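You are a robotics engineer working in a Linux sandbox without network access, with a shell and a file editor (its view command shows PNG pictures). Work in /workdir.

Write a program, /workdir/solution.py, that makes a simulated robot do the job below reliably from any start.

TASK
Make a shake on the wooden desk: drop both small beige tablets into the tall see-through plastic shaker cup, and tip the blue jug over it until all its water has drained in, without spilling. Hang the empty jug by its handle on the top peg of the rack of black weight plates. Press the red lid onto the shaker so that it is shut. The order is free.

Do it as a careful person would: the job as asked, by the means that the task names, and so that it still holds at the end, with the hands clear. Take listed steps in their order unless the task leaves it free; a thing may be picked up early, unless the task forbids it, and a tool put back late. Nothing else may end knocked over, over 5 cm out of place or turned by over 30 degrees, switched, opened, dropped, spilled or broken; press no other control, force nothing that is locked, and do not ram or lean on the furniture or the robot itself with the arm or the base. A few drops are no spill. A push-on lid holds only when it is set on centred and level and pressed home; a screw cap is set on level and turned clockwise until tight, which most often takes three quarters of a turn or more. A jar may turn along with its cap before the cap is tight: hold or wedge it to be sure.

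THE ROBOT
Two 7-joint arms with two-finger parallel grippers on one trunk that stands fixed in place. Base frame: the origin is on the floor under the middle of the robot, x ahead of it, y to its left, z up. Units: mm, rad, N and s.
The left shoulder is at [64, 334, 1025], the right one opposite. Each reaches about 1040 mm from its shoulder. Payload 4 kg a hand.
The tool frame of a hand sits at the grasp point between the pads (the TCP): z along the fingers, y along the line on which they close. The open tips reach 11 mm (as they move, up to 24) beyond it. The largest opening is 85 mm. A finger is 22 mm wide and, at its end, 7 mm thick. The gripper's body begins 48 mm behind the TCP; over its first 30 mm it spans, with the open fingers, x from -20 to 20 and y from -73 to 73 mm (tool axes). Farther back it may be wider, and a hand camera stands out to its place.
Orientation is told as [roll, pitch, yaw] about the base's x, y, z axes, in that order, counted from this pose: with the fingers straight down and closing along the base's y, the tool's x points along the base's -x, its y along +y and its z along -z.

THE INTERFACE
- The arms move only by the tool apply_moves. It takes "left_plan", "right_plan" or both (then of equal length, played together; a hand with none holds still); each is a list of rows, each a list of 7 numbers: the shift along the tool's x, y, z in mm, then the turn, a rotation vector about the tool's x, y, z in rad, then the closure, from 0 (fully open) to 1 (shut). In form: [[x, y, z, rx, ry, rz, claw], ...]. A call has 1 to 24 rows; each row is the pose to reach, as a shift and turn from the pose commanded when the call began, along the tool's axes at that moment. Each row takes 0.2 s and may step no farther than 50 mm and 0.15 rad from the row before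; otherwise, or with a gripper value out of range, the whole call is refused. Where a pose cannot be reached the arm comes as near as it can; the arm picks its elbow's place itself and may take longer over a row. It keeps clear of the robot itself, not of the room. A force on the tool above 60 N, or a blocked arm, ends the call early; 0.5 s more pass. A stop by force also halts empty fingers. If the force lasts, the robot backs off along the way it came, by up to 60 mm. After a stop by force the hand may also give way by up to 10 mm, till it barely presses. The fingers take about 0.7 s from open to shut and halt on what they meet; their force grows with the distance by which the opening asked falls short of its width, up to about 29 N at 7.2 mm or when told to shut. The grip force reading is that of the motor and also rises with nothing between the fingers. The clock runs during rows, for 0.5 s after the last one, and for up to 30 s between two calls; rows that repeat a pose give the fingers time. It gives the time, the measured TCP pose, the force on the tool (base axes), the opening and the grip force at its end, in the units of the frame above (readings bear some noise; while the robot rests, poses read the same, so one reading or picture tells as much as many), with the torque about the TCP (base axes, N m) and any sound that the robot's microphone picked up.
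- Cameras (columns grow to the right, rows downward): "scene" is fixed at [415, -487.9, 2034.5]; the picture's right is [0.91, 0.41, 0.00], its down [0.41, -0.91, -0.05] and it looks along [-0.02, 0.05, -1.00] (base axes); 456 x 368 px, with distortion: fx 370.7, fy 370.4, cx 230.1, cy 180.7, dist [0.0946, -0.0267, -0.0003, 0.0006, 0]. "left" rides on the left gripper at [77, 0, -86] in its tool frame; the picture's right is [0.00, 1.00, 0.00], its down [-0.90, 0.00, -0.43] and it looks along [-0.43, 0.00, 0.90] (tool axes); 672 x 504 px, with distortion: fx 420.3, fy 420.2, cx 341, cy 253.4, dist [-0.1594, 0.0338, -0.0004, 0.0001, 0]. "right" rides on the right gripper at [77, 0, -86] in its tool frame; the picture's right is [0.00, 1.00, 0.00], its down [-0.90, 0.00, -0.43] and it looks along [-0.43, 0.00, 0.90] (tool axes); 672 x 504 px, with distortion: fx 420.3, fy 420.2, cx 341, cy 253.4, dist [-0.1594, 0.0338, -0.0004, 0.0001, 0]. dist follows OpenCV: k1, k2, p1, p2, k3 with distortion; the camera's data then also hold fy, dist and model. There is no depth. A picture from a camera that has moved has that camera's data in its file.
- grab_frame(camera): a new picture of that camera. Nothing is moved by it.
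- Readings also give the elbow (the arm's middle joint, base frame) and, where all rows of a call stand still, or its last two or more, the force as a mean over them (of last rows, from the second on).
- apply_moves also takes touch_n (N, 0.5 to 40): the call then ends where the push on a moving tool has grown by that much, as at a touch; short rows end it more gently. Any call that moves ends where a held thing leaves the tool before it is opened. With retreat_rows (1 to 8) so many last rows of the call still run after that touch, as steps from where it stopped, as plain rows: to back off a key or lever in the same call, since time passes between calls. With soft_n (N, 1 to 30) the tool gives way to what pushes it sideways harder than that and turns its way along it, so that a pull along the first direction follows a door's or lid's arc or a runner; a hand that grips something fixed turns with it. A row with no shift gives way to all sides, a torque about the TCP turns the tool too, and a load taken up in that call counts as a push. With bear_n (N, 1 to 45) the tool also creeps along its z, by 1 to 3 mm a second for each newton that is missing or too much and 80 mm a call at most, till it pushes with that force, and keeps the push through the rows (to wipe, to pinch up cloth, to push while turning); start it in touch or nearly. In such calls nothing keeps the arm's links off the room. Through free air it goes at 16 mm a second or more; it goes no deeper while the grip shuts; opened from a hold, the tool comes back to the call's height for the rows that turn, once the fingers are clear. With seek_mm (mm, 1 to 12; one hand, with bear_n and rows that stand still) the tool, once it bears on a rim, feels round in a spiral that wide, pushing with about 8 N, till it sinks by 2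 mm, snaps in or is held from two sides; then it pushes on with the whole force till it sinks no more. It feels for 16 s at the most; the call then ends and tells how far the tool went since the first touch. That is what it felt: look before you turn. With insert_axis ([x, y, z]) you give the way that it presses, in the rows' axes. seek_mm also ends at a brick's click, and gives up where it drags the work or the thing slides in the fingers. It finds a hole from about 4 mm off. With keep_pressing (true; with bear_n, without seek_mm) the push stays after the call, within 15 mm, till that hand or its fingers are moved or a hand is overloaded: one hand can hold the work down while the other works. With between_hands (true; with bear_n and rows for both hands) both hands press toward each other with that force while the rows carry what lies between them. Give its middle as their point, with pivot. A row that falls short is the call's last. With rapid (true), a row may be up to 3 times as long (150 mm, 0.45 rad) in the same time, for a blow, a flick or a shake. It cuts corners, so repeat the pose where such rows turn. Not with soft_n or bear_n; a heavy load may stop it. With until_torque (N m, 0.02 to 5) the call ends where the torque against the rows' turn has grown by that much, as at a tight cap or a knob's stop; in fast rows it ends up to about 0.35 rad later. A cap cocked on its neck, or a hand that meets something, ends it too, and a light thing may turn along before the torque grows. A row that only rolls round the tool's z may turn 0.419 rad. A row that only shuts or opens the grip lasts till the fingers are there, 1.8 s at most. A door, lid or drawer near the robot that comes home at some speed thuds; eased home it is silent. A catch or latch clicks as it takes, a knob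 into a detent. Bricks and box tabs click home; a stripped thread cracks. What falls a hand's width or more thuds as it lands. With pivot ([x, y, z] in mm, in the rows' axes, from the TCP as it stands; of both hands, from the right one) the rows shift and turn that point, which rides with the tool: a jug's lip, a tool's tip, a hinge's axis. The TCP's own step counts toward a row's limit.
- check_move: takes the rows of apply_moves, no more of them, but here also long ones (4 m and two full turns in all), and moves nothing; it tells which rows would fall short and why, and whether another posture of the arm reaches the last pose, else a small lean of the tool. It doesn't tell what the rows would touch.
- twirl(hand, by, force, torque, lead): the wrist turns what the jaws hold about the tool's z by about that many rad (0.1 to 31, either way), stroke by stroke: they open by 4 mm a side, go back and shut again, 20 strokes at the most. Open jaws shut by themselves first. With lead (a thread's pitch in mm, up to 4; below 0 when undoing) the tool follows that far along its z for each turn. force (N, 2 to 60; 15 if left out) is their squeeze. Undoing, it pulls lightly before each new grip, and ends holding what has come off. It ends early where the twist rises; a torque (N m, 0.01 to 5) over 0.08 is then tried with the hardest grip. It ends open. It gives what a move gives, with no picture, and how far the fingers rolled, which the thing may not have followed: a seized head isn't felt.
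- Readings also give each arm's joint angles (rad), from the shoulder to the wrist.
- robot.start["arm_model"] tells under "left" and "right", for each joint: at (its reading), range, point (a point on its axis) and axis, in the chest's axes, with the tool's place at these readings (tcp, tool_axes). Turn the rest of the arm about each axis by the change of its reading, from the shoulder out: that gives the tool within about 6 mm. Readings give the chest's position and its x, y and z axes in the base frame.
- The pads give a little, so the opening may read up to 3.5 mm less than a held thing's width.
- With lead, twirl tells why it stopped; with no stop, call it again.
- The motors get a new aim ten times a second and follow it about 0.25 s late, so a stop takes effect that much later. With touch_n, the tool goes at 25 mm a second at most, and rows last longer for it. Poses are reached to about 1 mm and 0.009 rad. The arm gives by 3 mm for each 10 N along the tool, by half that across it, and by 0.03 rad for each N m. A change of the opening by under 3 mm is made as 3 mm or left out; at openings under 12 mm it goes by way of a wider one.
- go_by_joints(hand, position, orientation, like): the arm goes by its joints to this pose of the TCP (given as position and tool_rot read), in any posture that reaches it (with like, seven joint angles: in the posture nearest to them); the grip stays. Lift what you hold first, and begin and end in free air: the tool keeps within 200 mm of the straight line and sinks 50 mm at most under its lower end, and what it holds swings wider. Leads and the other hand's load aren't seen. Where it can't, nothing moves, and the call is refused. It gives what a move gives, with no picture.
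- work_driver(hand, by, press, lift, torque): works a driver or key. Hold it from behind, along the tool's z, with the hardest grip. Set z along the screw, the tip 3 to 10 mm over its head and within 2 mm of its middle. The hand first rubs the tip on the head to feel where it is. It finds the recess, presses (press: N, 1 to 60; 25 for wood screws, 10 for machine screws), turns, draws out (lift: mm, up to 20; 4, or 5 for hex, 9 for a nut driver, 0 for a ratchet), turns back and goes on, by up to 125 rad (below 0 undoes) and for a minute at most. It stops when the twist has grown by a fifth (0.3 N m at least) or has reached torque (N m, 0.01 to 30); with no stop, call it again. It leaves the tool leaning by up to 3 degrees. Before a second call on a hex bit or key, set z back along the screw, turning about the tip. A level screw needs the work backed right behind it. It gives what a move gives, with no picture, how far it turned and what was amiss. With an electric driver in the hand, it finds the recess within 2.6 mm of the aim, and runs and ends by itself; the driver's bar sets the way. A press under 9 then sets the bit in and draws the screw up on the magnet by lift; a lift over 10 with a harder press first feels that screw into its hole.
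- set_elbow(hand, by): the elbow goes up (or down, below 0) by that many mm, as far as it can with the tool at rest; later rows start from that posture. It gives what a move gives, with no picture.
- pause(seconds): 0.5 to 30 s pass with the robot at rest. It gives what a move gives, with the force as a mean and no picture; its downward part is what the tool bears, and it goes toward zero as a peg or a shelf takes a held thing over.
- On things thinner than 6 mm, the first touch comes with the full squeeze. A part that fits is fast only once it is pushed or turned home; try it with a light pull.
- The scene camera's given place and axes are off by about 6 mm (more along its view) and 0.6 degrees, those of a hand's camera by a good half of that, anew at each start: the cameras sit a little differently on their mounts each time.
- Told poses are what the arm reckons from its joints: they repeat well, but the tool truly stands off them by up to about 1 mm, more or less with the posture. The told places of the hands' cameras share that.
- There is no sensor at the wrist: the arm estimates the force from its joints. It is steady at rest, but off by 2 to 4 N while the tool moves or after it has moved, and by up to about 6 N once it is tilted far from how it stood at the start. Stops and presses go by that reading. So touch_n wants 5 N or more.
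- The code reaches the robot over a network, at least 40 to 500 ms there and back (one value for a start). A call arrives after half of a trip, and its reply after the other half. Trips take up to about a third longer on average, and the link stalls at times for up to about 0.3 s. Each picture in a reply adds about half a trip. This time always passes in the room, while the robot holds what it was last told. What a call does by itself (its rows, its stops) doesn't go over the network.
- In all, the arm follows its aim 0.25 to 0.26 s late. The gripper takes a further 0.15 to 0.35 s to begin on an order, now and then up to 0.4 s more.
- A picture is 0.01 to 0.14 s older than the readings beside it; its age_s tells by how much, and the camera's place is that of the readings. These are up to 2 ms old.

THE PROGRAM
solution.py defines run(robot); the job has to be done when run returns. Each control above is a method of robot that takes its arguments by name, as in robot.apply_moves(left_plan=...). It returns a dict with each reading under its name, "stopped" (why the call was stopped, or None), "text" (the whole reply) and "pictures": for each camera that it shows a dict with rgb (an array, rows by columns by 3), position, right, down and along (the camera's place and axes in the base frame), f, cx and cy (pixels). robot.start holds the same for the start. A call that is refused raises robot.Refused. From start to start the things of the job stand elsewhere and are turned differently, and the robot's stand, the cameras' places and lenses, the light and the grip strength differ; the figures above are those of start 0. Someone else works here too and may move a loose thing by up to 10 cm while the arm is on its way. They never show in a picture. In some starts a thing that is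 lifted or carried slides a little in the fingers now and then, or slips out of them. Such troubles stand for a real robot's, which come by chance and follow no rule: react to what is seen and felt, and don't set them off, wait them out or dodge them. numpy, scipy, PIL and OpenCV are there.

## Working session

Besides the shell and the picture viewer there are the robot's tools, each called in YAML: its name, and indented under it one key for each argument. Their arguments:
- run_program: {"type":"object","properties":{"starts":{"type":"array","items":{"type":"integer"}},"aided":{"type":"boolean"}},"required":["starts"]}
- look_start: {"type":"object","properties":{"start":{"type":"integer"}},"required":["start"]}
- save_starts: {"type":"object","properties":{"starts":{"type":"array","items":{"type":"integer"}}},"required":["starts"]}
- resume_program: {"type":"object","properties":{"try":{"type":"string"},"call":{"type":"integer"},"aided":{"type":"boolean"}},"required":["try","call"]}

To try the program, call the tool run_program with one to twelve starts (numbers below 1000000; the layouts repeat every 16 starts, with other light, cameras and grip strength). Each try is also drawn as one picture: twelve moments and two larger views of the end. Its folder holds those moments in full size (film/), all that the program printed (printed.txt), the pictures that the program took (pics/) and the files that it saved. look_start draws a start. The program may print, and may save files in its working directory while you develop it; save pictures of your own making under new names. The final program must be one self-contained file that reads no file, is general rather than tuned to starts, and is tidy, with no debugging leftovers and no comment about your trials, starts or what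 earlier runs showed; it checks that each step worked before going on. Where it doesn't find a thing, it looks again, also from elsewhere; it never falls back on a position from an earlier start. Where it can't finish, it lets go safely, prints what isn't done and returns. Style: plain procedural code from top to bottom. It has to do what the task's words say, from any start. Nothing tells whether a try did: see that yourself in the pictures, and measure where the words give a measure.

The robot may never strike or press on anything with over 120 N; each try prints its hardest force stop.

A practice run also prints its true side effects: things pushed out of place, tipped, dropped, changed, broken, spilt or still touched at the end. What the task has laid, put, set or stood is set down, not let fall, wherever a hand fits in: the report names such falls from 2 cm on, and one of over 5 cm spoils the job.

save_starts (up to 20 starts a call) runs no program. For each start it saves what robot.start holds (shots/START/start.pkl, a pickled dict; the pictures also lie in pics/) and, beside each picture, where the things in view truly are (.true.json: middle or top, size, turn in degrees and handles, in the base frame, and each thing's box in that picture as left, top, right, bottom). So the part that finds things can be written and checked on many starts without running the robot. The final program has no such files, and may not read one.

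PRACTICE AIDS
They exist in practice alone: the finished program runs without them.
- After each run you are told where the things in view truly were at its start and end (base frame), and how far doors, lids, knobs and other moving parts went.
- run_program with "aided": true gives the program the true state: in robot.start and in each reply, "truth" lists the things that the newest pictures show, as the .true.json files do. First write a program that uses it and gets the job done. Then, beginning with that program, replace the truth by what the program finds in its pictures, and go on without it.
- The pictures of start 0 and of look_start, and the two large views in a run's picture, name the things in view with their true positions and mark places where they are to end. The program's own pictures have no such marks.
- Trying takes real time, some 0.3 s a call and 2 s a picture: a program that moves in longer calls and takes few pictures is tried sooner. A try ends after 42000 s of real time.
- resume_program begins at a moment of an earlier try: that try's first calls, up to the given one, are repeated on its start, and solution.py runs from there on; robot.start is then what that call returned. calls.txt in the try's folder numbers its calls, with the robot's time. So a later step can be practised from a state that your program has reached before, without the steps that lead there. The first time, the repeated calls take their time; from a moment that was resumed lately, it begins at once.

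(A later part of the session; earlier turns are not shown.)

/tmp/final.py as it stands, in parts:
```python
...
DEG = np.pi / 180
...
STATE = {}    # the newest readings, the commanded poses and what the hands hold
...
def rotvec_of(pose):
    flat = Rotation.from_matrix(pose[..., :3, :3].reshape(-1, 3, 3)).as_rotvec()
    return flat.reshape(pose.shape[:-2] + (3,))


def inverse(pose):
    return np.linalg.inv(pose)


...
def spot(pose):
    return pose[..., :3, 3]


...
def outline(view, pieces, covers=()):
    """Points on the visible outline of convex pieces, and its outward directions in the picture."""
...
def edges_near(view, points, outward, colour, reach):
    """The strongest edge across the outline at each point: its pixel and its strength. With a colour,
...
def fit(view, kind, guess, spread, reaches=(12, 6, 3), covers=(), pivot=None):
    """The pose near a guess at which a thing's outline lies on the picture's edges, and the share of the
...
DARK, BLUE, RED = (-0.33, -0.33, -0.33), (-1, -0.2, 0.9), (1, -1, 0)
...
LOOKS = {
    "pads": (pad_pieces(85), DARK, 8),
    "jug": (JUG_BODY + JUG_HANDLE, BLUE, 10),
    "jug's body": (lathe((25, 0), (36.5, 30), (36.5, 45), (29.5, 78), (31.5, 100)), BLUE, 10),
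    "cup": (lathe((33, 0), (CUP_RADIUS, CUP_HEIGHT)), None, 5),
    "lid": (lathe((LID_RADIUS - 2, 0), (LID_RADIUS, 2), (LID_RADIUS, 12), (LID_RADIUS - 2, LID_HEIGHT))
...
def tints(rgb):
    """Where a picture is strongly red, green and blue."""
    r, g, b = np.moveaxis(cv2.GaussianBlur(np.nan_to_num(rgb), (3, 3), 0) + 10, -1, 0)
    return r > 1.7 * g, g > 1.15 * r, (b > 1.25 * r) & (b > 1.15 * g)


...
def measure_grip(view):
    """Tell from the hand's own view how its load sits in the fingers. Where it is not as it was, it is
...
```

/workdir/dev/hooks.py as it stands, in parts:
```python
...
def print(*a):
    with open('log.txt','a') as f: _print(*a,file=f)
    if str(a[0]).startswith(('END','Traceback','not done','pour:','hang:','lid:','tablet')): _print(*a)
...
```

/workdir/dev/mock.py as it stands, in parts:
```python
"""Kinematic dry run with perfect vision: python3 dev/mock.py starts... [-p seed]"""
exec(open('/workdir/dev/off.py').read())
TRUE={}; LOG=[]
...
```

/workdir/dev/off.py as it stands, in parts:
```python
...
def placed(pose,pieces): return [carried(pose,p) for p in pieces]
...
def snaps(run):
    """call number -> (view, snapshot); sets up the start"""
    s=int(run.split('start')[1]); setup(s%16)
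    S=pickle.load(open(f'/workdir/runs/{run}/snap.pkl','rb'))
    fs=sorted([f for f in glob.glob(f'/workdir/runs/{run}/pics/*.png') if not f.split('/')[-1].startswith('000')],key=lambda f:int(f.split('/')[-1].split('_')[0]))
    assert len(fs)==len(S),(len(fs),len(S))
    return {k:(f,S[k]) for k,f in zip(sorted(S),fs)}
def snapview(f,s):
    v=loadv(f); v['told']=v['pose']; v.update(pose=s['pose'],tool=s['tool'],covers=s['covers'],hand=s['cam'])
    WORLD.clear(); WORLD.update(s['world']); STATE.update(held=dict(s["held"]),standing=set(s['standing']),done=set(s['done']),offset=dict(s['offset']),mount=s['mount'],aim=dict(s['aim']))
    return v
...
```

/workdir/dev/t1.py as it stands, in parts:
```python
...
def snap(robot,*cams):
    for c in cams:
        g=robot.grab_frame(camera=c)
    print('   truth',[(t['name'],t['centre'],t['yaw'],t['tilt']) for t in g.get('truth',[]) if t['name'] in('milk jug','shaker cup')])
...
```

```bash
cd /workdir; cat dev/pics.py; ls runs/025_start86/pics | tr '\n' ' '; cat dev/src/g_look.py
```

```text
"""python3 dev/pics.py run cols scale calls..."""
import sys,glob,pickle,cv2,numpy as np
run=sys.argv[1]; S=pickle.load(open(f'/workdir/runs/{run}/snap.pkl','rb'))
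fs=sorted([f for f in glob.glob(f'/workdir/runs/{run}/pics/*.png') if not f.split('/')[-1].startswith('000')],key=lambda f:int(f.split('/')[-1].split('_')[0]))
F=dict(zip(sorted(S),fs[len(fs)-len(S):])); cols=int(sys.argv[2]); k=float(sys.argv[3]); ims=[]
for n in map(int,sys.argv[4:]):
    i=cv2.imread(F[n]); c=np.zeros((504,672,3),np.uint8); c[:i.shape[0],:i.shape[1]]=i
    cv2.putText(c,f'#{n}',(5,25),0,0.9,(0,255,255),2); ims.append(cv2.resize(c,None,fx=k,fy=k,interpolation=cv2.INTER_AREA))
while len(ims)%cols: ims.append(ims[0]*0)
cv2.imwrite('/tmp/a.png',np.vstack([np.hstack(ims[i:i+cols]) for i in range(0,len(ims),cols)]))
000_left.json 000_left.png 000_right.json 000_right.png 000_scene.json 000_scene.png 007_left.json 007_left.png 010_left.json 010_left.png 012_left.json 012_left.png 019_left.json 019_left.png 023_left.json 023_left.png 025_left.json 025_left.png 031_left.json 031_left.png 038_left.json 038_left.png 048_right.json 048_right.png 053_right.json 053_right.png 055_right.json 055_right.png 063_right.json 063_right.png 069_right.json 069_right.png 074_right.json 074_right.png 078_right.json 078_right.png 080_right.json 080_right.png 084_right.json 084_right.png 087_right.json 087_right.png 090_right.json 090_right.png 096_right.json 096_right.png 102_right.json 102_right.png 105_right.json 105_right.png 108_right.json 108_right.png 111_right.json 111_right.png 114_right.json 114_right.png 115_right.json 115_right.png 117_right.json 117_right.png 119_right.json 119_right.png 122_right.json 122_right.png 124_right.json 124_right.png 126_right.json 126_right.png 131_right.json 131_right.png 133_right.json 133_right.png 139_right.json 139_right.png 143_right.json 143_right.png 146_right.json 146_right.png 148_right.json 148_right.png 152_right.json 152_right.png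 154_right.json 154_right.png 155_right.json 155_right.png 157_right.json 157_right.png 160_right.json 160_right.png 162_right.json 162_right.png 164_right.json 164_right.png 169_right.json 169_right.png 171_right.json 171_right.png 176_right.json 176_right.png 180_right.json 180_right.png 183_right.json 183_right.png 185_right.json 185_right.png 189_right.json 189_right.png 191_right.json 191_right.png 192_right.json 192_right.png 194_right.json 194_right.png 196_right.json 196_right.png 199_right.json 199_right.png 201_right.json 201_right.png 203_right.json 203_right.png 207_right.json 207_right.png 210_right.json 210_right.png 215_right.json 215_right.png 219_right.json 219_right.png 223_right.json 223_right.png 225_right.json 225_right.png 228_right.json 228_right.png 230_right.json 230_right.png 232_right.json 232_right.png 234_right.json 234_right.png 236_right.json 236_right.png 241_right.json 241_right.png 243_right.json 243_right.png 246_right.json 246_right.png 250_right.json 250_right.png 256_right.json 256_right.png 260_right.json 260_right.png 262_right.json 262_right.png 265_right.json 265_right.png 267_right.json 267_right.png 271_right.json 271_right.png 273_right.json 273_right.png 276_right.json 276_right.png 278_right.json 278_right.png 281_right.json 281_right.png 286_right.json 286_right.png 288_right.json 288_right.png 290_right.json 290_right.png 292_right.json 292_right.png 302_left.json 302_left.png 304_left.json 304_left.png 306_left.json 306_left.png 314_right.json 314_right.png 317_right.json 317_right.png 319_right.json 319_right.png 321_right.json 321_right.png 325_right.json 325_right.png 329_right.json 329_right.png 331_right.json 331_right.png # ---------------------------------------------------------------- looking

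def corrected(view):
    """A hand camera's view, from where that camera is now known to sit."""
    return dict(view, pose=view["tool"] @ STATE["offset"][view["hand"]][1] @ STATE["mount"][view["hand"]])


def taken(hand, picture):
    """A hand camera's view. Those with open fingers are laid over each other, so that the dark pads stand
    out against the brightest that was ever behind them, and tell where that camera really sits."""
    view, opening, mount = view_of(picture), opening_now(hand), STATE["mount"][hand]
    if opening > 84:
        STATE["brightest"][hand] = np.maximum(STATE["brightest"][hand], view["rgb"])
        offset = camera_offset(dict(view, rgb=STATE["brightest"][hand], pose=mount))
        STATE["offset"][hand] = max(STATE["offset"][hand], offset, key=lambda pair: pair[0])
    tool = view["pose"] @ inverse(mount)
    return corrected(dict(view, hand=hand, tool=tool, covers=placed(tool, pad_pieces(opening) + link_pieces(opening))))


def look(robot, hand):
    return taken(hand, robot.grab_frame(camera=hand)["pictures"][hand])


def look_at(robot, target, distance, steep=15, unlike=(), toward=None):
    """Take a hand's camera to where it has a free view of a point, and return that view."""
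    side, zenith, roll, far = grid(np.arange(0, 360, 20) * DEG, np.arange(5, 90, 15) * DEG, np.arange(4) * np.pi / 2,
                                   distance * np.array([1, 1.2]))
    cameras = shift(*target) @ leaning(side, zenith) @ shift(0, 0, -far) @ turn("z", roll) @ turn("y", 18 * DEG)
    sight = spot(cameras)[:, None] + np.linspace(0, 0.7, 8)[:, None] * (target - spot(cameras))[:, None]
    costs = ((zenith / DEG - steep) / 20) ** 2 + 3 * (far / distance - 1) + 0.5 * np.abs(np.sin(roll))
    costs += penalty(gap(sight, np.zeros(8), solids(["peg", "unknown"])), 5, 30)
    for view in unlike:
        costs += penalty(apart(cameras, view["pose"]), 0, 0.5 * distance)
    if toward is not None:
        costs += (wrap(side - toward) / (40 * DEG)) ** 2
    plan = first_of(best_ways([cameras @ shift(*-CAMERA_PLACE)], [leg()], costs=costs), "look round")
    begin(robot, plan)
    return look(robot, plan["hand"])


def look_at_desk(robot, x, y, unlike=()):
    return look_at(robot, carried(WORLD["desk"], [(x, y, 50)])[0], 370, unlike=unlike)


def past_load(view):
    """The view with what its own hand holds counted among the covers."""
    if view["hand"] not in STATE["held"]:
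        return view
    name, grip = STATE["held"][view["hand"]]
    return dict(view, covers=view["covers"] + placed(view["tool"] @ inverse(grip), LOOKS[kind_of(name)][0]))


def on_desk(pose):
    """A pose set upright on the desk's top."""
    return shift(pose[..., 0, 3], pose[..., 1, 3], DESK_HEIGHT) @ turn("z", heading(pose))


def refresh(view):
    """Note where the things that stand on the desk are now. Returns the names of those in this view."""
    view, found = past_load(view), {}
    for name, finder in (("cup", find_cup), ("jug", find_jug), ("lid", find_lid)):
        pose = finder(view) if name in STATE["standing"] else None
        if pose is not None:
            WORLD[name] = found[name] = on_desk(pose)
    names = [name for name in TABLETS if name in STATE["standing"]]
    poses = find_tablets(view) if names else []
    poses = [pose for pose in poses if "cup" not in WORLD or apart(pose, WORLD["cup"]) > 42]
    pairs = [(apart(pose, WORLD[name]) if name in WORLD else 110 + i, i, name)
             for i, pose in enumerate(poses) for name in names]
    used = set()
    for distance, i, name in sorted(pairs):
        if distance < 130 and i not in used and name not in found:
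            WORLD[name] = found[name] = poses[i]
            used.add(i)
    return set(found)


def search(robot, names, views=()):
    """Look over the desk, each time from a new place, until these things are found."""
    views = list(views)
    for x, y in ((-480, -110), (-200, -100), (-350, -110), (-600, -190), (-100, -100), (-450, -100), (-280, -100)):
        if any(name not in WORLD for name in names):
            views.append(look_at_desk(robot, x, y, views))
            refresh(views[-1])
    missing = [name for name in names if name not in WORLD]
    if missing:
        raise Trouble(f"cannot find: {', '.join(missing)}")


def in_place(view, name):
    """Whether a thing that the hand is about to grip still stands where it did."""
    pose, share = fit(view, kind_of(name), WORLD[name], (2, 2, 1.5, 0, 0, 3))
    return share > (0.17 if name in TABLETS else 0.3) and apart(pose, WORLD[name]) < 5


def measure_grip(view):
    """Tell from the hand's own view how its load sits in the fingers. Where it is not as it was, it is
    sought where its weight would take it: slid down, and swung toward upright."""
    name, grip = STATE["held"][view["hand"]]
    tool = view["tool"]
    pose, share = fit(view, name, tool @ inverse(grip), (2, 0.7, 2, 1, 2, 1), (8, 4, 3, 3), pivot=tool)
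    up = tool[2, :3] * [1, 0, 1]
    upright = wrap(np.arctan2(up[0], up[2]) - np.arctan2(grip[2, 0], grip[2, 2]))
    swings = np.linspace(0, upright, int(abs(upright) / (14 * DEG)) + 1)
    for slide, swing in itertools.product((0, 14, 28), swings) if share < 0.55 else ():
        guess = tool @ turn("y", swing) @ shift(*-slide * grip[2, :3] * [1, 0, 1]) @ inverse(grip)
        other, better = fit(view, name, guess, (5, 0.7, 5, 1.5, 12, 1.5), (40, 25, 12, 6, 3, 3), pivot=tool)
        better -= 0.1 + abs(swing) / 10
        if better > share:
            pose, share = other, better
        if share > 0.6:
            break
    if share < 0.3:
        raise Trouble(f"the {name} does not sit in the fingers as it should")
    STATE["held"][view["hand"]] = name, inverse(pose) @ tool
    return STATE["held"][view["hand"]][1]


def water_seen(view):
    """Whether the held jug's neck shows grey water. Empty, it is blue or black inside."""
    neck, across = view["tool"] @ inverse(STATE["held"][view["hand"]][1]) @ shift(0, 0, 78), np.arange(-15, 16.0)
    inside = np.nan_to_num(flattened(view, neck, across, across))
    return ((inside[..., 0] > 25) & ~tints(inside)[2]).mean() > 0.5


def has_slid(grip):
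    """Whether a grip is no longer the one that the way was planned for."""
    change = inverse(STATE["planned grip"]) @ grip
    return np.linalg.norm(spot(change)) > 6.5 or np.linalg.norm(rotvec_of(change)) > 10 * DEG


def firm_grip(view):
    """The grip on the load, which must not have slid."""
    grip = measure_grip(view)
    if has_slid(grip):
        raise Trouble(f"the {STATE['held'][view['hand']][0]} has slid in the fingers")
    return grip
```

```bash
cd /workdir; cat dev/src/f_see.py; cat dev/off.py
```

```text
# ---------------------------------------------------------------- pictures

def view_of(picture):
    """A picture freed of its lens's distortion (NaN where it shows nothing), with its camera."""
    lens = np.array([[picture["f"], 0, picture["cx"]], [0, picture.get("fy", picture["f"]), picture["cy"]], [0, 0, 1]])
    plain = lens + [[0, 0, 50], [0, 0, 40], [0, 0, 0]]
    rows, columns = picture["rgb"].shape[:2]
    maps = cv2.initUndistortRectifyMap(lens, np.array(picture.get("dist", np.zeros(5)), float), None, plain,
                                       (columns + 100, rows + 80), cv2.CV_32FC1)
    pose = np.eye(4)
    pose[:3] = np.transpose([picture[key] for key in ("right", "down", "along", "position")])
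    rgb = cv2.remap(picture["rgb"].astype(np.float32), *maps, cv2.INTER_CUBIC, borderValue=(np.nan,) * 3)
    return {"rgb": rgb, "lens": plain, "pose": pose, "covers": []}


def pixels(view, points):
    local = (np.asarray(points, float) - spot(view["pose"])) @ view["pose"][:3, :3] @ view["lens"].T
    return np.clip(local[..., :2] / np.maximum(local[..., 2:], 1e-3), -9999, 9999)


def sample(image, places):
    places = places.astype(np.float32)
    return cv2.remap(image, places[..., 0], places[..., 1], cv2.INTER_LINEAR, borderValue=(np.nan,) * 4)


def painted(view, pieces):
    """A mask of convex pieces."""
    mask = np.zeros(view["rgb"].shape[:2], np.uint8)
    for piece in pieces:
        cv2.fillConvexPoly(mask, cv2.convexHull((16 * pixels(view, piece)).astype(np.int32)), 1, shift=4)
    return mask


def flattened(view, frame, xs, ys):
    """The picture as it lies on a frame's x-y plane, without what the hand covers."""
    points = np.stack(np.meshgrid(xs, ys), -1) @ frame[:3, :2].T + spot(frame)
    return sample(np.where(painted(view, view["covers"])[..., None], np.float32(np.nan), view["rgb"]),
                  pixels(view, points))


def slopes(image, blur):
    smooth = cv2.GaussianBlur(image, (2 * int(2 * blur) + 1,) * 2, blur)
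    return [np.nan_to_num(g) for g in np.gradient(smooth, axis=(1, 0))]


def outline(view, pieces, covers=()):
    """Points on the visible outline of convex pieces, and its outward directions in the picture."""
    points, outward = [], []
    for piece in pieces:
        flat = pixels(view, piece)
        hull = cv2.convexHull(flat.astype(np.float32), returnPoints=False)[:, 0]
        first, last = hull, np.roll(hull, -1)
        along = flat[last] - flat[first]
        counts = np.clip(np.linalg.norm(along, axis=1) / 4, 1, 60).astype(int)
        edge = np.repeat(np.arange(len(hull)), counts)
        share = (np.arange(len(edge)) - (np.cumsum(counts) - counts)[edge] + 0.5) / counts[edge]
        points.append(piece[first][edge] + share[:, None] * (piece[last] - piece[first])[edge])
        outward.append(unit(along[edge, ::-1] * [1, -1]))
    points, outward = np.vstack(points), np.vstack(outward)
    flat = pixels(view, points)[:, None]
    own = sample(painted(view, pieces).astype(np.float32), flat + 1.2 * outward[:, None])[:, 0]
    hidden = sample(painted(view, [*covers, *view["covers"]]) + 0 * view["rgb"][..., 0], flat)[:, 0]
    seen = (own < 0.5) & (hidden < 0.5)
    return points[seen], outward[seen]


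def edges_near(view, points, outward, colour, reach):
    """The strongest edge across the outline at each point: its pixel and its strength. With a colour,
    only edges count where that colour falls off outward."""
    steps = np.arange(-reach - 1, reach + 1.1, 0.5)
    flat = pixels(view, points)
    lines = sample(view["rgb"], flat[:, None] + steps[:, None] * outward[:, None])
    fall = np.nan_to_num(lines[:, :-4] - lines[:, 4:])
    strength = np.linalg.norm(fall, axis=-1) if colour is None else fall @ np.float32(colour)
    best = np.argmax(strength[:, 1:-1] * (1 - 0.4 * (steps[3:-3] / reach) ** 2), 1) + 1
    before, peak, after = (strength[np.arange(len(best)), best + k] for k in (-1, 0, 1))
    finer = np.clip((after - before) / np.maximum(4 * (2 * peak - before - after), 1e-3), -0.25, 0.25)
    return flat + (steps[best + 2] + finer)[:, None] * outward, np.where(peak >= np.maximum(before, after), peak, 0)


def fit(view, kind, guess, spread, reaches=(12, 6, 3), covers=(), pivot=None):
    """The pose near a guess at which a thing's outline lies on the picture's edges, and the share of the
    outline that does. The spread tells how far each of the six freedoms may plausibly be off (mm and
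    degrees), in the thing's own axes or in those of a pivot."""
    pieces, colour, least = LOOKS[kind]
    spread = np.array(spread, float)
    pivot = guess if pivot is None else pivot
    free, pose, from_pivot = np.zeros(6), guess, inverse(pivot) @ guess

    def moved(free):
        return pivot @ pose_of(free[:3] * spread[:3], free[3:] * spread[3:] * DEG) @ from_pivot

    def misses(free):
        return ((pixels(view, carried(moved(free), own)) - found) * outward).sum(1)[strength > least]

    for reach in reaches:
        points, outward = outline(view, placed(pose, pieces), covers)
        if len(points) < 20:
            return guess, 0.0
        own = carried(inverse(pose), points)
        found, strength = edges_near(view, points, outward, colour, reach)
        for _ in range(6):
            miss = misses(free)
            slope = np.stack([(misses(free + step) - miss) * 1000 for step in np.eye(6) / 1000], 1)
            weighted = slope.T * 0.2 / (1 + (3 * miss / reach) ** 2) ** 2
            free = free - np.linalg.solve(weighted @ slope + np.eye(6), weighted @ miss + free)
        pose = moved(free)
    return pose, (np.abs(misses(free)) < 1.5).sum() / len(points)


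# ---------------------------------------------------------------- how the things look

def circle(radius, z, count=48):
    angle = np.arange(count) * 2 * np.pi / count
    return np.stack([radius * np.cos(angle), radius * np.sin(angle), z + 0 * angle], 1)


def joined(sections):
    """Convex pieces between each cross-section and the next."""
    return [np.vstack(pair) for pair in zip(sections, sections[1:])]


def placed(pose, pieces):
    return [carried(pose, piece) for piece in pieces]


def lathe(*profile):
    return joined([circle(radius, z) for radius, z in profile])


def box(xs, ys, zs):
    return np.stack(grid(xs, ys, zs), 1).astype(float)


def on_peg(radius, near, far, z=0.0):
    """A disc round one of the rack's pegs."""
    return [carried(shift(0, 0, z) @ turn("y", np.pi / 2), piece) for piece in lathe((radius, near), (radius, far))]


def jug_pieces():
    """Rings (radius, height, the spout's bulge) for the body, and an oval tube for the handle."""
    rings = [(24.7, 0, 0), (27.6, 3, 0), (30.5, 11, 0), (33.4, 20, 0), (36.3, 30, 0), (37.1, 38, 0), (36.4, 46, 0),
             (33.1, 60, 0), (30.9, 70, 0), (29.4, 78, 0.4), (30, 85, 2.4), (31.1, 92, 4.5), (31.3, 98.6, 7.5),
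             (31.1, 100.1, 7.5)]
    bulge = np.exp(-(np.linspace(-180, 174, 60) / 19.6) ** 2)
    body = [circle(radius + spout * bulge, z, 60) for radius, z, spout in rings]
    out, side, _ = circle(1, 0, 16).T
    handle = [np.stack([x + 4.1 * dz * out, 6.4 * side, z - 4.1 * dx * out], 1)
              for (x, z), (dx, dz) in zip(HANDLE_PATH, unit(np.gradient(HANDLE_PATH, axis=0)))]
    return joined(body), joined(handle)


def pad_pieces(opening):
    corner = circle(3.6, 0, 24)[:7, :2] + [7.05, fingertip(opening) - 3.6]
    face = np.vstack([corner, [10.65, fingertip(opening) - 37]])
    return [np.array([(i * x, side * (opening / 2 + y), z) for x, z in face for i in (-1, 1) for y in (0, 6)])
            for side in (-1, 1)]


def link_pieces(opening):
    """What carries the pads."""
    y, end = opening / 2, fingertip(opening)
    knuckle = box((-20, 20), (y - 3, y + 28), [end - 44])
    pieces = [np.vstack([box((-9, 12), (y + 5, y + 16), [end - 10]), box((-9, 14), (y + 5, y + 24), [end - 44])]),
              np.vstack([knuckle, box((-20, 20), (15, 75), [-62])])]
    return [piece * [1, side, 1] for piece in pieces for side in (-1, 1)]


JUG_BODY, JUG_HANDLE = jug_pieces()
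PLATES = on_peg(PLATE_RADIUS, 115, 121, -3) + on_peg(PLATE_RADIUS, 139, 145, -3)
PEG = on_peg(PEG_RADIUS, -3, PEG_FREE)
POST = [box((150, 200), (-25, 25), (-1100, 130))]
LOWER_RACK = (on_peg(80, 98, 150, -222) + on_peg(100, 64, 150, -480) + on_peg(115, 52, 150, -760)
              + [box((-30, 260), (-200, 200), (-1119, -1100))])
DARK, BLUE, RED = (-0.33, -0.33, -0.33), (-1, -0.2, 0.9), (1, -1, 0)
# For each kind: its convex pieces, the colour that marks it, and the least step that counts as an edge.
LOOKS = {
    "pads": (pad_pieces(85), DARK, 8),
    "jug": (JUG_BODY + JUG_HANDLE, BLUE, 10),
    "jug's body": (lathe((25, 0), (36.5, 30), (36.5, 45), (29.5, 78), (31.5, 100)), BLUE, 10),
    "cup": (lathe((33, 0), (CUP_RADIUS, CUP_HEIGHT)), None, 5),
    "lid": (lathe((LID_RADIUS - 2, 0), (LID_RADIUS, 2), (LID_RADIUS, 12), (LID_RADIUS - 2, LID_HEIGHT))
            + lathe((KNOB_RADIUS, LID_HEIGHT), (KNOB_RADIUS, KNOB_TOP)), RED, 15),
    "tablet": (lathe((TABLET_RADIUS, 0), (TABLET_RADIUS, TABLET_HEIGHT)), None, 8),
    "plates": (PLATES, DARK, 6),
    "peg": (PEG, None, 10),
}


# ---------------------------------------------------------------- finding things

def camera_offset(view):
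    """How a hand's camera sits off its told place: the open pads show it, in a view given in the tool's
    frame. Returns how well they fit, and the correction."""
    trials, found = np.stack(grid(*[np.arange(-11, 11.1)] * 3), 1), []
    points, outward = outline(view, LOOKS["pads"][0], link_pieces(85))
    places, light = pixels(view, points + trials[:, None]), np.log(np.abs(view["rgb"].mean(-1)) + 25)
    contrast = sample(light, places + 2 * outward) - sample(light, places - 2 * outward)
    scores = np.nansum(np.clip(contrast, -0.4, 0.4), 1)
    for _ in range(3):
        guess = shift(*trials[np.argmax(scores)])
        scores[np.linalg.norm(trials - spot(guess), axis=1) < 3] = -np.inf
        pose, share = fit(view, "pads", guess, (3, 3, 3, 0.4, 0.4, 0.4), (4, 3, 2), placed(guess, link_pieces(85)),
                          view["pose"])
        found.append((share, inverse(pose)))
    return max(found, key=lambda pair: pair[0])


def find_desk(views):
    """The desk's frame, from the two straight edges at which the colour of its wood ends."""
    axis = np.arange(-1300, 1300, 4.0)
    places, falls = [], []
    for view in views:
        rgb = flattened(view, shift(0, 0, DESK_HEIGHT), axis, axis)
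        wood = np.clip((rgb[..., 1] - rgb[..., 2]) / (rgb[..., 1] + 60), 0, 0.3) ** 2
        fall = -np.stack(slopes(wood, 1.5), -1)
        edge = np.linalg.norm(fall, axis=-1) > 0.0015
        place, camera = np.stack(np.meshgrid(axis, axis), -1)[edge], spot(view["pose"])
        lower_edge = ((camera[:2] - place) * fall[edge]).sum(1, keepdims=True) > 0
        places.append(place + lower_edge * (place - camera[:2]) * DESK_THICKNESS / (camera[2] - DESK_HEIGHT))
        falls.append(fall[edge])
    places, falls = np.vstack(places), np.vstack(falls)

    def longest(angle, allowed):
        outward = np.array([np.cos(angle), np.sin(angle)])
        some = allowed(places @ outward) & (unit(falls) @ outward > 0.94)
        offsets, weights = places[some] @ outward, np.minimum(falls[some] @ outward, 0.006)
        votes = np.convolve(np.histogram(offsets, 2000, (-2000, 2000), weights=weights)[0], np.hanning(11), "same")
        return votes.max(), 2.0 * np.argmax(votes) - 1999, angle

    front = max(longest(angle, lambda offset: offset < -200) for angle in np.arange(0, 360, 1.0) * DEG)
    front = max(longest(angle, lambda offset: offset < -200) for angle in front[2] + np.arange(-1, 1, 0.1) * DEG)
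    outward = np.array([np.cos(front[2]), np.sin(front[2])])
    inside = front[1] - places @ outward
    on_front = (np.abs(inside) < 5) & (falls @ outward > 0.003)
    last = np.percentile(places[on_front] @ [outward[1], -outward[0]], 97)
    end = longest(front[2] - np.pi / 2, lambda offset: (inside > 0) & (inside < 170) & (offset > last - 20))
    return turn("z", end[2]) @ shift(end[1] if end[0] > 0.08 else last, front[1], DESK_HEIGHT)


def find_rack(views):
    """Where along the wall the black rack stands out most from what is round it."""
    x, y = grid(np.arange(-305, -220, 20), np.arange(150, 1000, 12))
    poses = WORLD["desk"] @ shift(x, y, PEG_HEIGHT - DESK_HEIGHT)
    scores = np.zeros(len(poses))
    for view in views:
        dark = np.clip(1.4 - view["rgb"].mean(-1) / 60, 0, 1)
        dark[painted(view, view["covers"]) > 0] = np.nan
        for i, pose in enumerate(poses):
            points, outward = outline(view, placed(pose, PLATES + POST + LOWER_RACK))
            if len(points):
                across = pixels(view, points)[:, None] + np.array([-6, -3, 3, 6])[:, None] * outward[:, None]
                scores[i] += np.nansum(sample(dark, across) @ [1, 1, -1, -1]) / (len(points) + 100)
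    return poses[np.argmax(scores)]


def tints(rgb):
    """Where a picture is strongly red, green and blue."""
    r, g, b = np.moveaxis(cv2.GaussianBlur(np.nan_to_num(rgb), (3, 3), 0) + 10, -1, 0)
    return r > 1.7 * g, g > 1.15 * r, (b > 1.25 * r) & (b > 1.15 * g)


def muted(view):
    """The view without its strongly coloured things."""
    bold = cv2.morphologyEx(np.any(tints(view["rgb"]), 0).astype(np.uint8), cv2.MORPH_CLOSE, np.ones((15, 15)))
    return dict(view, rgb=np.where(cv2.dilate(bold, np.ones((5, 5)))[..., None], np.float32(np.nan), view["rgb"]))


def edge_field(rgb):
    """The edges' directions as doubled angles. Their strength hardly counts, so that a faint rim does
    as well as a bold one."""
    light_and_hues = np.float32([[0.33, 1, 0.7], [0.33, 0, -1], [0.33, -1, 0.3]])
    gx, gy = slopes(np.sqrt(np.maximum(rgb, 0) + 10) @ light_and_hues, 1.0)
    power = (gx ** 2 + gy ** 2).sum(-1)
    power += 3 * np.median(power[power > 0]) if power.any() else 1
    return (gx ** 2 - gy ** 2).sum(-1) / power, 2 * (gx * gy).sum(-1) / power


def desk_map(view, height):
    return flattened(view, WORLD["desk"] @ shift(0, 0, height), MAP_X, MAP_Y)


def stencil(radius):
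    """Distances and directions from the middle of a square of map cells."""
    reach = np.arange(-int(radius / MAP_STEP) - 4, int(radius / MAP_STEP) + 5) * MAP_STEP
    x, y = np.meshgrid(reach, reach)
    return np.hypot(x, y), np.arctan2(y, x)


def mean_over(image, weights, factor=1):
    return cv2.filter2D(np.float32(image), -1, weights * factor / weights.sum(), borderType=cv2.BORDER_CONSTANT)


def ring_scores(view, height, radius):
    """For each place on the desk, how well edges at a height run round it at a radius (up to 1)."""
    distance, angle = stencil(radius)
    band = np.exp(-((distance - radius) / 1.6) ** 2)
    cosine, sine = edge_field(desk_map(view, height))
    return mean_over(cosine, band, np.cos(2 * angle)) + mean_over(sine, band, np.sin(2 * angle))


def disc_scores(mask, radius):
    """For each place on the desk, how well a disc round it is filled while its surroundings are not."""
    distance = stencil(radius + 14)[0]
    return mean_over(mask, distance < radius - 3) - mean_over(mask, np.abs(distance - radius - 9) < 5)


def peaks(scores, spacing, least, count=5):
    """The highest scores that lie apart from each other, with their poses on the desk."""
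    x, y = np.meshgrid(MAP_X, MAP_Y)
    scores, found = scores.copy(), []
    while len(found) < count and scores.max() > least:
        best = np.unravel_index(np.argmax(scores), scores.shape)
        distance = np.hypot(x - x[best], y - y[best])
        weights = np.maximum(scores - 0.7 * scores[best], 0) * (distance < 3.5)
        middle = shift(np.average(x, weights=weights), np.average(y, weights=weights), 0)
        found.append((scores[best], WORLD["desk"] @ middle))
        scores[distance < spacing] = 0
    return found


def surest(found, least):
    score, pose = max(found, key=lambda pair: pair[0], default=(0, None))
    return pose if score > least else None


def in_frame(view, kind, pose):
    """Whether nearly all of a thing lies within the picture."""
    points = carried(pose, LOAD_BALLS[kind][:, :3])
    return np.isfinite(sample(view["rgb"], pixels(view, points)[:, None])).mean() > 0.9


def find_cup(view):
    """The see-through shaker shows only by its rim, its foot and its sides. A poor view of it can only
    confirm the place that is known."""
    plain, found = muted(view), []
    field = cv2.GaussianBlur(np.dstack(edge_field(view["rgb"])), (0, 0), 1.0)
    rim = ring_scores(plain, CUP_HEIGHT, 36.5)
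    rims = [pose for _, pose in peaks(rim, 15, 0.3)]
    for score, pose in peaks(rim + 0.7 * ring_scores(plain, 1, 32.5), 15, 0.25):
        pose = next((other for other in rims if apart(other, pose) < 4), pose)
        points, outward = outline(view, placed(pose, LOOKS["cup"][0]))
        if len(points) > 20:
            angle = 2 * np.arctan2(outward[:, 1], outward[:, 0])
            along = sample(field, pixels(view, points)[:, None])[:, 0] * np.stack([np.cos(angle), np.sin(angle)], 1)
            score += np.nansum(along) / (len(points) + 20)
            found.append((score, pose))
            if "cup" in WORLD and apart(pose, WORLD["cup"]) < 7 and score > 0.7:
                found.append((0.97, WORLD["cup"]))
    return surest(found, 0.95)


def find_tablets(view):
    """Round tops of the right size that have nearly the wood's hue, but are a little pinker."""
    plain = muted(view)
    light = np.log(np.maximum(desk_map(plain, TABLET_HEIGHT), 0) + 10)
    hue = light[..., :2] - light[..., 1:]
    seen = np.isfinite(hue[..., 0])
    wood = seen & (MAP_X < 0) & (MAP_Y[:, None] < 0) & ((MAP_X < -470) | (MAP_Y[:, None] > -190))
    if wood.sum() < 500:
        return []
    hue = np.nan_to_num(hue - np.median(hue[wood], 0))
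    beige = seen & (np.abs(hue - [0.05, 0]) < 0.12).all(-1)
    distance = stencil(32)[0]
    top, around = distance < 12, np.abs(distance - 26) < 6
    pinker = mean_over(hue[..., 0], top) - mean_over(hue[..., 0] * beige, around) / (mean_over(beige, around) + 0.01)
    likely = np.clip(pinker / 0.024, 0, 1) * (mean_over(beige, top) > 0.85) * (mean_over(beige, around) > 0.3) * wood
    rings = (2 * ring_scores(plain, TABLET_HEIGHT - 0.5, 14.7) + ring_scores(plain, 0.5, 14.7)) / 3
    return [pose for score, pose in peaks(rings * likely * (MAP_Y[:, None] > -265), 29, 0.2, 4) if score > 0.38]


def find_lid(view):
    guesses = peaks(disc_scores(tints(desk_map(view, LID_HEIGHT))[0], LID_RADIUS), 40, 0.4, 3)
    found = [fit(view, "lid", guess, (6, 6, 1, 0, 0, 0))[::-1] for _, guess in guesses if in_frame(view, "lid", guess)]
    return surest(found, 0.5)


def find_jug(view):
    """The body's blue outline tells the place, and the blue that stands out from it the handle's way."""
    blue, angles = tints(view["rgb"])[2] - 0.4, np.arange(0, 360, 4) * DEG
    handles = carried(turn("z", angles), [(x, 0, z) for x, z in HANDLE_PATH[1:-1]])
    rings = [mean_over(tints(desk_map(view, z))[2], np.abs(stencil(radius)[0] - radius) < 2)
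             for radius, z in ((24, 8), (33, 38), (28, 98))]
    guesses = [WORLD["jug"]] if "jug" in WORLD else []
    for _, guess in peaks(cv2.GaussianBlur(np.mean(rings, 0), (0, 0), 2), 30, 0.35, 3):
        body = fit(view, "jug's body", guess, (15, 15, 0, 0, 0, 0), (25, 12, 6))[0]
        beside = np.where(painted(view, [*placed(body, LOOKS["jug's body"][0]), *view["covers"]]), 0, blue)
        votes = np.nansum(sample(np.float32(beside), pixels(view, carried(body, handles))), 1)
        if votes.max() > 1.5:
            votes = np.convolve(np.tile(votes, 3), np.hanning(7), "same")[len(angles):-len(angles)]
            guesses.append(body @ turn("z", angles[np.argmax(votes)]))
    return surest([fit(view, "jug", guess, (4, 4, 1, 0, 0, 10), (12, 6, 3, 3))[::-1]
                   for guess in guesses if in_frame(view, "jug", guess)], 0.55)


import pickle,json,sys,time,glob
for f in sorted(glob.glob('/workdir/dev/src/*.py')): exec(compile(open(f).read(),f,'exec'))
np.set_printoptions(precision=2,suppress=True,linewidth=180)
def world_from(things):
    W={}
    peg=[x for x in things if 'peg' in x['name']][0]
    F=shift(*peg['top'])@turn('z',(peg['yaw']+90)*DEG)
    W['desk']=F@shift(190,-518,-352); W['rack']=F@shift(-75,0,-12.5)
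    W['lid']=W['desk']@shift(-557,-221,0);W['tablets']=[]
    for t in things:
        if t['name']=='shaker cup': W['cup']=shift(*t['centre'][:2],780)
        if t['name']=='milk jug': W['jug']=shift(*t['centre'][:2],780)@turn('z',t['yaw']*DEG)@shift(-18.5,0,0)
        if t['name']=='whey tablet': W['tablets'].append(shift(*t['centre'][:2],780))
    return W
def setup(s):
    d=pickle.load(open(f'/workdir/shots/{s}/start.pkl','rb'));learn_arms(d)
    STATE['reading']=d; WORLD.clear(); WORLD.update(world_from(json.load(open(f'/workdir/shots/{s}/pics/000_scene.true.json'))['things']))
    return d
def loadv(f):
    c=json.load(open(f[:-4]+'.json')); c['rgb']=cv2.imread(f)[...,::-1].copy(); return view_of(c)
CAM=np.eye(4); CAM[:3,:3]=np.transpose([[0,1,0],[-0.9,0,-0.43],[-0.43,0,0.9]]); CAM[:3,3]=[77,0,-86]
def draw(v,items,crop=None,k=1,gain=1):
    im=np.clip(np.nan_to_num(v['rgb'])*gain,0,255)[...,::-1].astype(np.uint8)
    x0,y0,x1,y1=crop or (0,0,im.shape[1],im.shape[0])
    M=np.array([[k,0,-k*x0],[0,k,-k*y0]],float)
    im=cv2.warpAffine(im,M,(int((x1-x0)*k),int((y1-y0)*k)),flags=cv2.INTER_CUBIC)
    for pts,col in items:
        for p in (pixels(v,pts) if len(pts) else []):
            u,w=int(round((p[0]-x0)*k)),int(round((p[1]-y0)*k))
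            if 0<=u<im.shape[1] and 0<=w<im.shape[0]: im[w:w+2,u:u+2]=col
    return im
def tile(ims,cols,out='/tmp/a.png'):
    H=max(i.shape[0] for i in ims);W=max(i.shape[1] for i in ims)
    ims=[np.pad(i,((0,H-i.shape[0]),(0,W-i.shape[1]),(0,0))) for i in ims]
    while len(ims)%cols: ims.append(ims[0]*0)
    cv2.imwrite(out,np.vstack([np.hstack(ims[i:i+cols]) for i in range(0,len(ims),cols)]))
def placed(pose,pieces): return [carried(pose,p) for p in pieces]
MOUNT={}
for _h in HANDS:
    _d=setup(0); MOUNT[_h]=inverse(tool_now(_h))@view_of(_d['pictures'][_h])['pose']
def runviews(run,h,opens=None,cal=None):
    V={}
    for f in sorted(glob.glob(f'/workdir/runs/{run}/pics/*_{h}.png')):
        v=loadv(f); v['told']=v['pose']; v['tool']=v['pose']@inverse(MOUNT[h]); V[int(f.split('/')[-1].split('_')[0])]=v
    off,share=camera_offset([V[k] for k in (cal or V)]); print('offset',off,share)
    for k,v in V.items():
        v['pose']=v['tool']@shift(*off)@inverse(v['tool'])@v['told']
        o=(opens or {}).get(k,85); v['covers']=placed(v['tool'],pad_pieces(o)+link_pieces(o))
    return V
def pic(f):
    c=json.load(open(f[:-4]+'.json')); c['rgb']=cv2.imread(f)[...,::-1].copy(); return c
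def allviews(run,things=None):
    """all pictures of a run, calibrated, in order; WORLD from truth"""
    s=int(run.split('start')[1]); d=setup(s%16); V={}
    STATE.update(offset={h:(0.35,np.eye(4)) for h in HANDS},brightest={h:0. for h in HANDS},mount=MOUNT,held={})
    for h in HANDS:
        STATE['reading']={h+'_opening':85}
        for f in sorted(glob.glob(f'/workdir/runs/{run}/pics/*_{h}.png')): V[int(f.split('/')[-1].split('_')[0]),h]=taken(h,pic(f))
    return dict(sorted((k,corrected(v)) for k,v in V.items()))
SURVEY=[f'007_start{s}' for s in (16,18,20,21,22,25,27,28)]
def snaps(run):
    """call number -> (view, snapshot); sets up the start"""
    s=int(run.split('start')[1]); setup(s%16)
    S=pickle.load(open(f'/workdir/runs/{run}/snap.pkl','rb'))
    fs=sorted([f for f in glob.glob(f'/workdir/runs/{run}/pics/*.png') if not f.split('/')[-1].startswith('000')],key=lambda f:int(f.split('/')[-1].split('_')[0]))
    assert len(fs)==len(S),(len(fs),len(S))
    return {k:(f,S[k]) for k,f in zip(sorted(S),fs)}
def snapview(f,s):
    v=loadv(f); v['told']=v['pose']; v.update(pose=s['pose'],tool=s['tool'],covers=s['covers'],hand=s['cam'])
    WORLD.clear(); WORLD.update(s['world']); STATE.update(held=dict(s["held"]),standing=set(s['standing']),done=set(s['done']),offset=dict(s['offset']),mount=s['mount'],aim=dict(s['aim']))
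    return v
def replay(run):
    """yields call number, recalibrated view, snapshot"""
    S=snaps(run); s0=next(iter(S.values()))[1]; mount=s0['mount']
    keep=dict(offset={h:(0.35,np.eye(4)) for h in HANDS},brightest={h:0. for h in HANDS},mount=mount)
    def pic(f):
        c=json.load(open(f[:-4]+'.json')); c['rgb']=cv2.imread(f)[...,::-1].copy(); return c
    for h in HANDS:
        STATE.update(keep); STATE['reading']={h+'_opening':85}; taken(h,pic(f'/workdir/runs/{run}/pics/000_{h}.png'))
    for k,(f,s) in S.items():
        old=snapview(f,s); STATE.update(keep); STATE['reading']={s['cam']+'_opening':s['opening']}
        yield k,taken(s['cam'],pic(f)),s,old
```

```bash
cd /workdir; python3 dev/pics.py 025_start86 3 0.8 87 96 98 100 106 111
```

```text
(no output)
```

View /tmp/a.png

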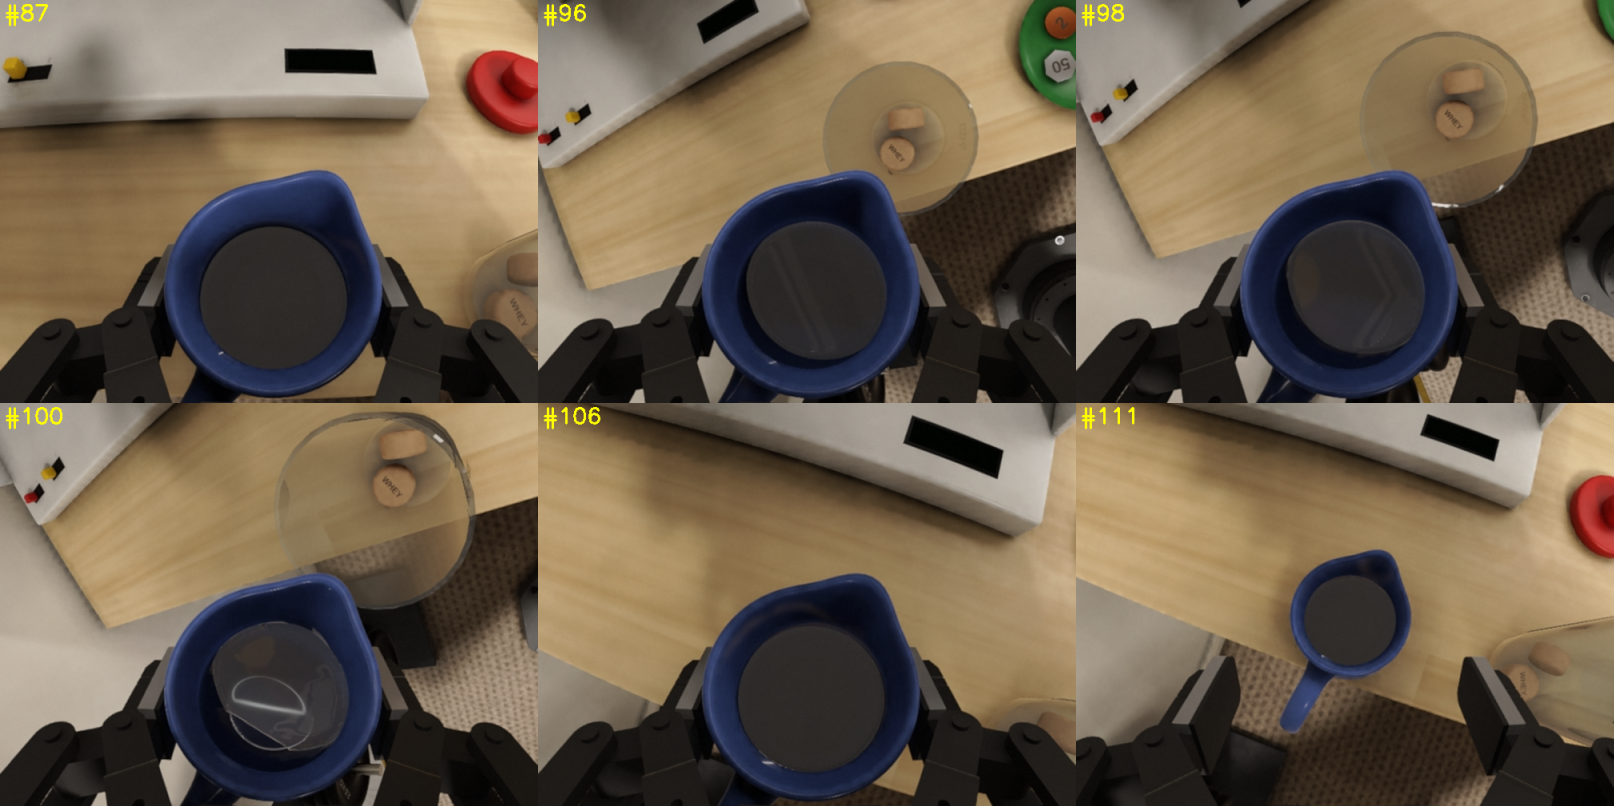

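```bash
cd /workdir; cat > /tmp/inhand.py <<'E'
exec(open('/workdir/dev/off.py').read())
import os,sys
from multiprocessing import Pool
def mask_of(v,name):
    t=tints(v['rgb'])[2 if name=='jug' else 0]
    return t
def one(run):
    out=[]
    try: S=snaps(run)
    except Exception as e: return [f'{run} skip {e}']
    prev=None
    for k,(f,s) in S.items():
        v=snapview(f,s); held=STATE['held'].get(s['cam'])
        if not held or held[0]!='jug': prev=None; continue
        tool=v['tool']; grip=held[1]
        pose,share=fit(v,'jug',tool@inverse(grip),(2,0.7,2,1,2,1),(8,4,3,3),pivot=tool)
        m=mask_of(v,'jug')
        pts,ow=outline(v,placed(tool@inverse(grip),LOOKS['jug'][0]))
        rec=None
        if prev is not None:
            pv,pm=prev
            fa,sa=edges_near(v,pts,ow,BLUE,10); pv2=dict(pv,pose=v['pose']); fb,sb=edges_near(pv2,pts,ow,BLUE,10)
            both=(sa>10)&(sb>10); d=np.abs(((fa-fb)*ow).sum(1))
            same=((d<1.5)&both).sum()/max((sb>10).sum(),1)
            iou=(m&pm).sum()/(m|pm).sum()
            try:
                g2=measure_grip(v); ch=inverse(grip)@g2
                mm,dg=np.linalg.norm(spot(ch)),np.linalg.norm(rotvec_of(ch))/DEG
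            except Trouble: mm=dg=99
            lean=np.arccos(-grip[2,2])/DEG
            out.append((run,k,round(share,2),round(same,2),round(float(np.median(d[both])) if both.any() else 99,1),round(iou,2),round(mm,1),round(dg,1),round(lean)))
        prev=v,m
    return out
runs=sorted(r.split('/')[-2] for r in glob.glob('/workdir/runs/*/snap.pkl'))
runs=[r for r in runs if int(r[:3])>=18]
with Pool(os.cpu_count()) as p: R=sum(p.map(one,runs),[])
pickle.dump(R,open('/tmp/inhand.pkl','wb'))
for r in R:
    if isinstance(r,str): print(r)
R=[r for r in R if not isinstance(r,str)]
print(len(R))
print('run call share same med iou mm deg lean')
for r in R:
    if r[2]<0.56 or r[3]<0.65 or r[6]>2 or r[7]>2.5: print(*r)
E
nproc; time python3 /tmp/inhand.py
```

```text
2
018_start39 skip (0, 152)
019_start2 skip (0, 158)
540
run call share same med iou mm deg lean
022_start48 63 0.51 0.0 3.1 0.74 7.6 3.7 29
022_start48 64 0.53 0.91 0.0 1.0 7.5 4.3 29
022_start48 98 0.54 0.02 8.7 0.87 1.7 2.1 28
022_start48 114 0.53 0.42 1.0 0.47 3.8 3.6 25
022_start48 119 0.66 0.39 1.7 0.86 2.4 0.5 21
022_start49 78 0.58 0.6 0.7 0.82 0.4 0.2 14
022_start49 80 0.64 0.49 0.9 0.77 0.5 0.5 14
022_start49 85 0.4 0.27 3.6 0.51 0.3 0.2 14
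022_start49 88 0.7 0.1 5.8 0.32 4.1 3.3 14
022_start49 93 0.83 0.91 0.1 0.88 2.1 0.3 11
022_start49 125 0.52 0.3 1.8 0.72 4.1 3.8 15
022_start49 152 0.3 0.06 5.7 0.52 9.2 13.8 15
022_start49 199 0.33 0.11 2.9 0.57 7.7 6.4 15
022_start49 227 0.59 0.35 1.7 0.64 2.3 0.7 15
022_start52 113 0.36 0.38 1.8 0.76 5.9 1.3 28
023_start71 59 0.21 0.19 1.5 0.82 4.8 3.9 45
023_start71 60 0.22 0.93 0.0 1.0 4.7 4.6 45
023_start71 66 0.02 0.01 6.9 0.55 5.5 15.3 40
023_start71 73 0.61 0.19 2.5 0.7 2.4 2.9 25
023_start71 75 0.77 0.89 0.2 0.97 2.4 0.2 22
023_start71 96 0.73 0.26 6.5 0.9 2.8 0.5 45
023_start71 97 0.65 0.87 0.0 1.0 2.9 0.3 45
023_start71 119 0.24 0.18 1.7 0.57 5.5 4.8 43
023_start71 129 0.02 0.0 8.7 0.61 10.9 4.4 39
023_start71 154 0.37 0.02 4.1 0.67 3.6 5.4 15
023_start71 156 0.55 0.74 0.3 0.91 0.2 0.3 10
023_start74 77 0.48 0.54 0.5 0.79 0.2 0.3 15
023_start74 79 0.52 0.53 0.5 0.74 0.3 0.6 15
023_start74 81 0.8 0.43 1.6 0.52 0.7 1.1 15
023_start74 83 0.74 0.6 1.0 0.4 0.7 0.5 14
023_start78 66 0.34 0.02 9.0 0.61 5.5 1.9 45
023_start78 69 0.2 0.74 0.1 0.77 5.7 1.9 45
025_start84 96 0.41 0.41 1.1 0.83 5.8 1.8 30
025_start84 97 0.52 0.94 0.0 1.0 5.8 1.7 30
025_start84 150 0.54 0.3 2.1 0.8 5.3 1.6 30
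025_start86 100 0.54 0.87 0.1 0.94 4.5 15.9 48
025_start86 129 0.55 0.7 0.1 0.87 0.1 0.1 47
025_start86 133 0.5 0.88 0.1 0.94 3.8 13.4 47
025_start86 162 0.55 0.66 0.1 0.88 0.1 0.1 47
025_start86 168 0.52 0.83 0.1 0.94 4.3 15.0 48
025_start91 99 0.54 0.93 0.1 0.73 0.2 0.4 30
025_start92 63 0.77 0.06 4.9 0.86 3.4 0.5 45
025_start92 85 0.52 0.81 0.8 0.84 13.7 1.0 30
025_start92 86 0.55 0.91 0.0 1.0 13.7 0.9 30
025_start92 112 0.64 0.19 2.5 0.74 0.5 0.4 30
025_start92 121 0.76 0.91 0.1 0.95 2.2 0.4 30
025_start92 123 0.16 0.04 5.6 0.56 4.6 18.5 30
025_start93 120 0.7 0.03 5.0 0.64 1.4 0.7 29
025_start94 73 0.02 0.01 9.4 0.73 6.3 3.9 44
025_start94 74 0.01 0.79 0.0 0.99 6.3 4.1 44
025_start94 121 0.49 0.02 6.5 0.58 5.0 6.4 46
real	1m7.339s
user	1m18.181s
sys	0m3.156s
```

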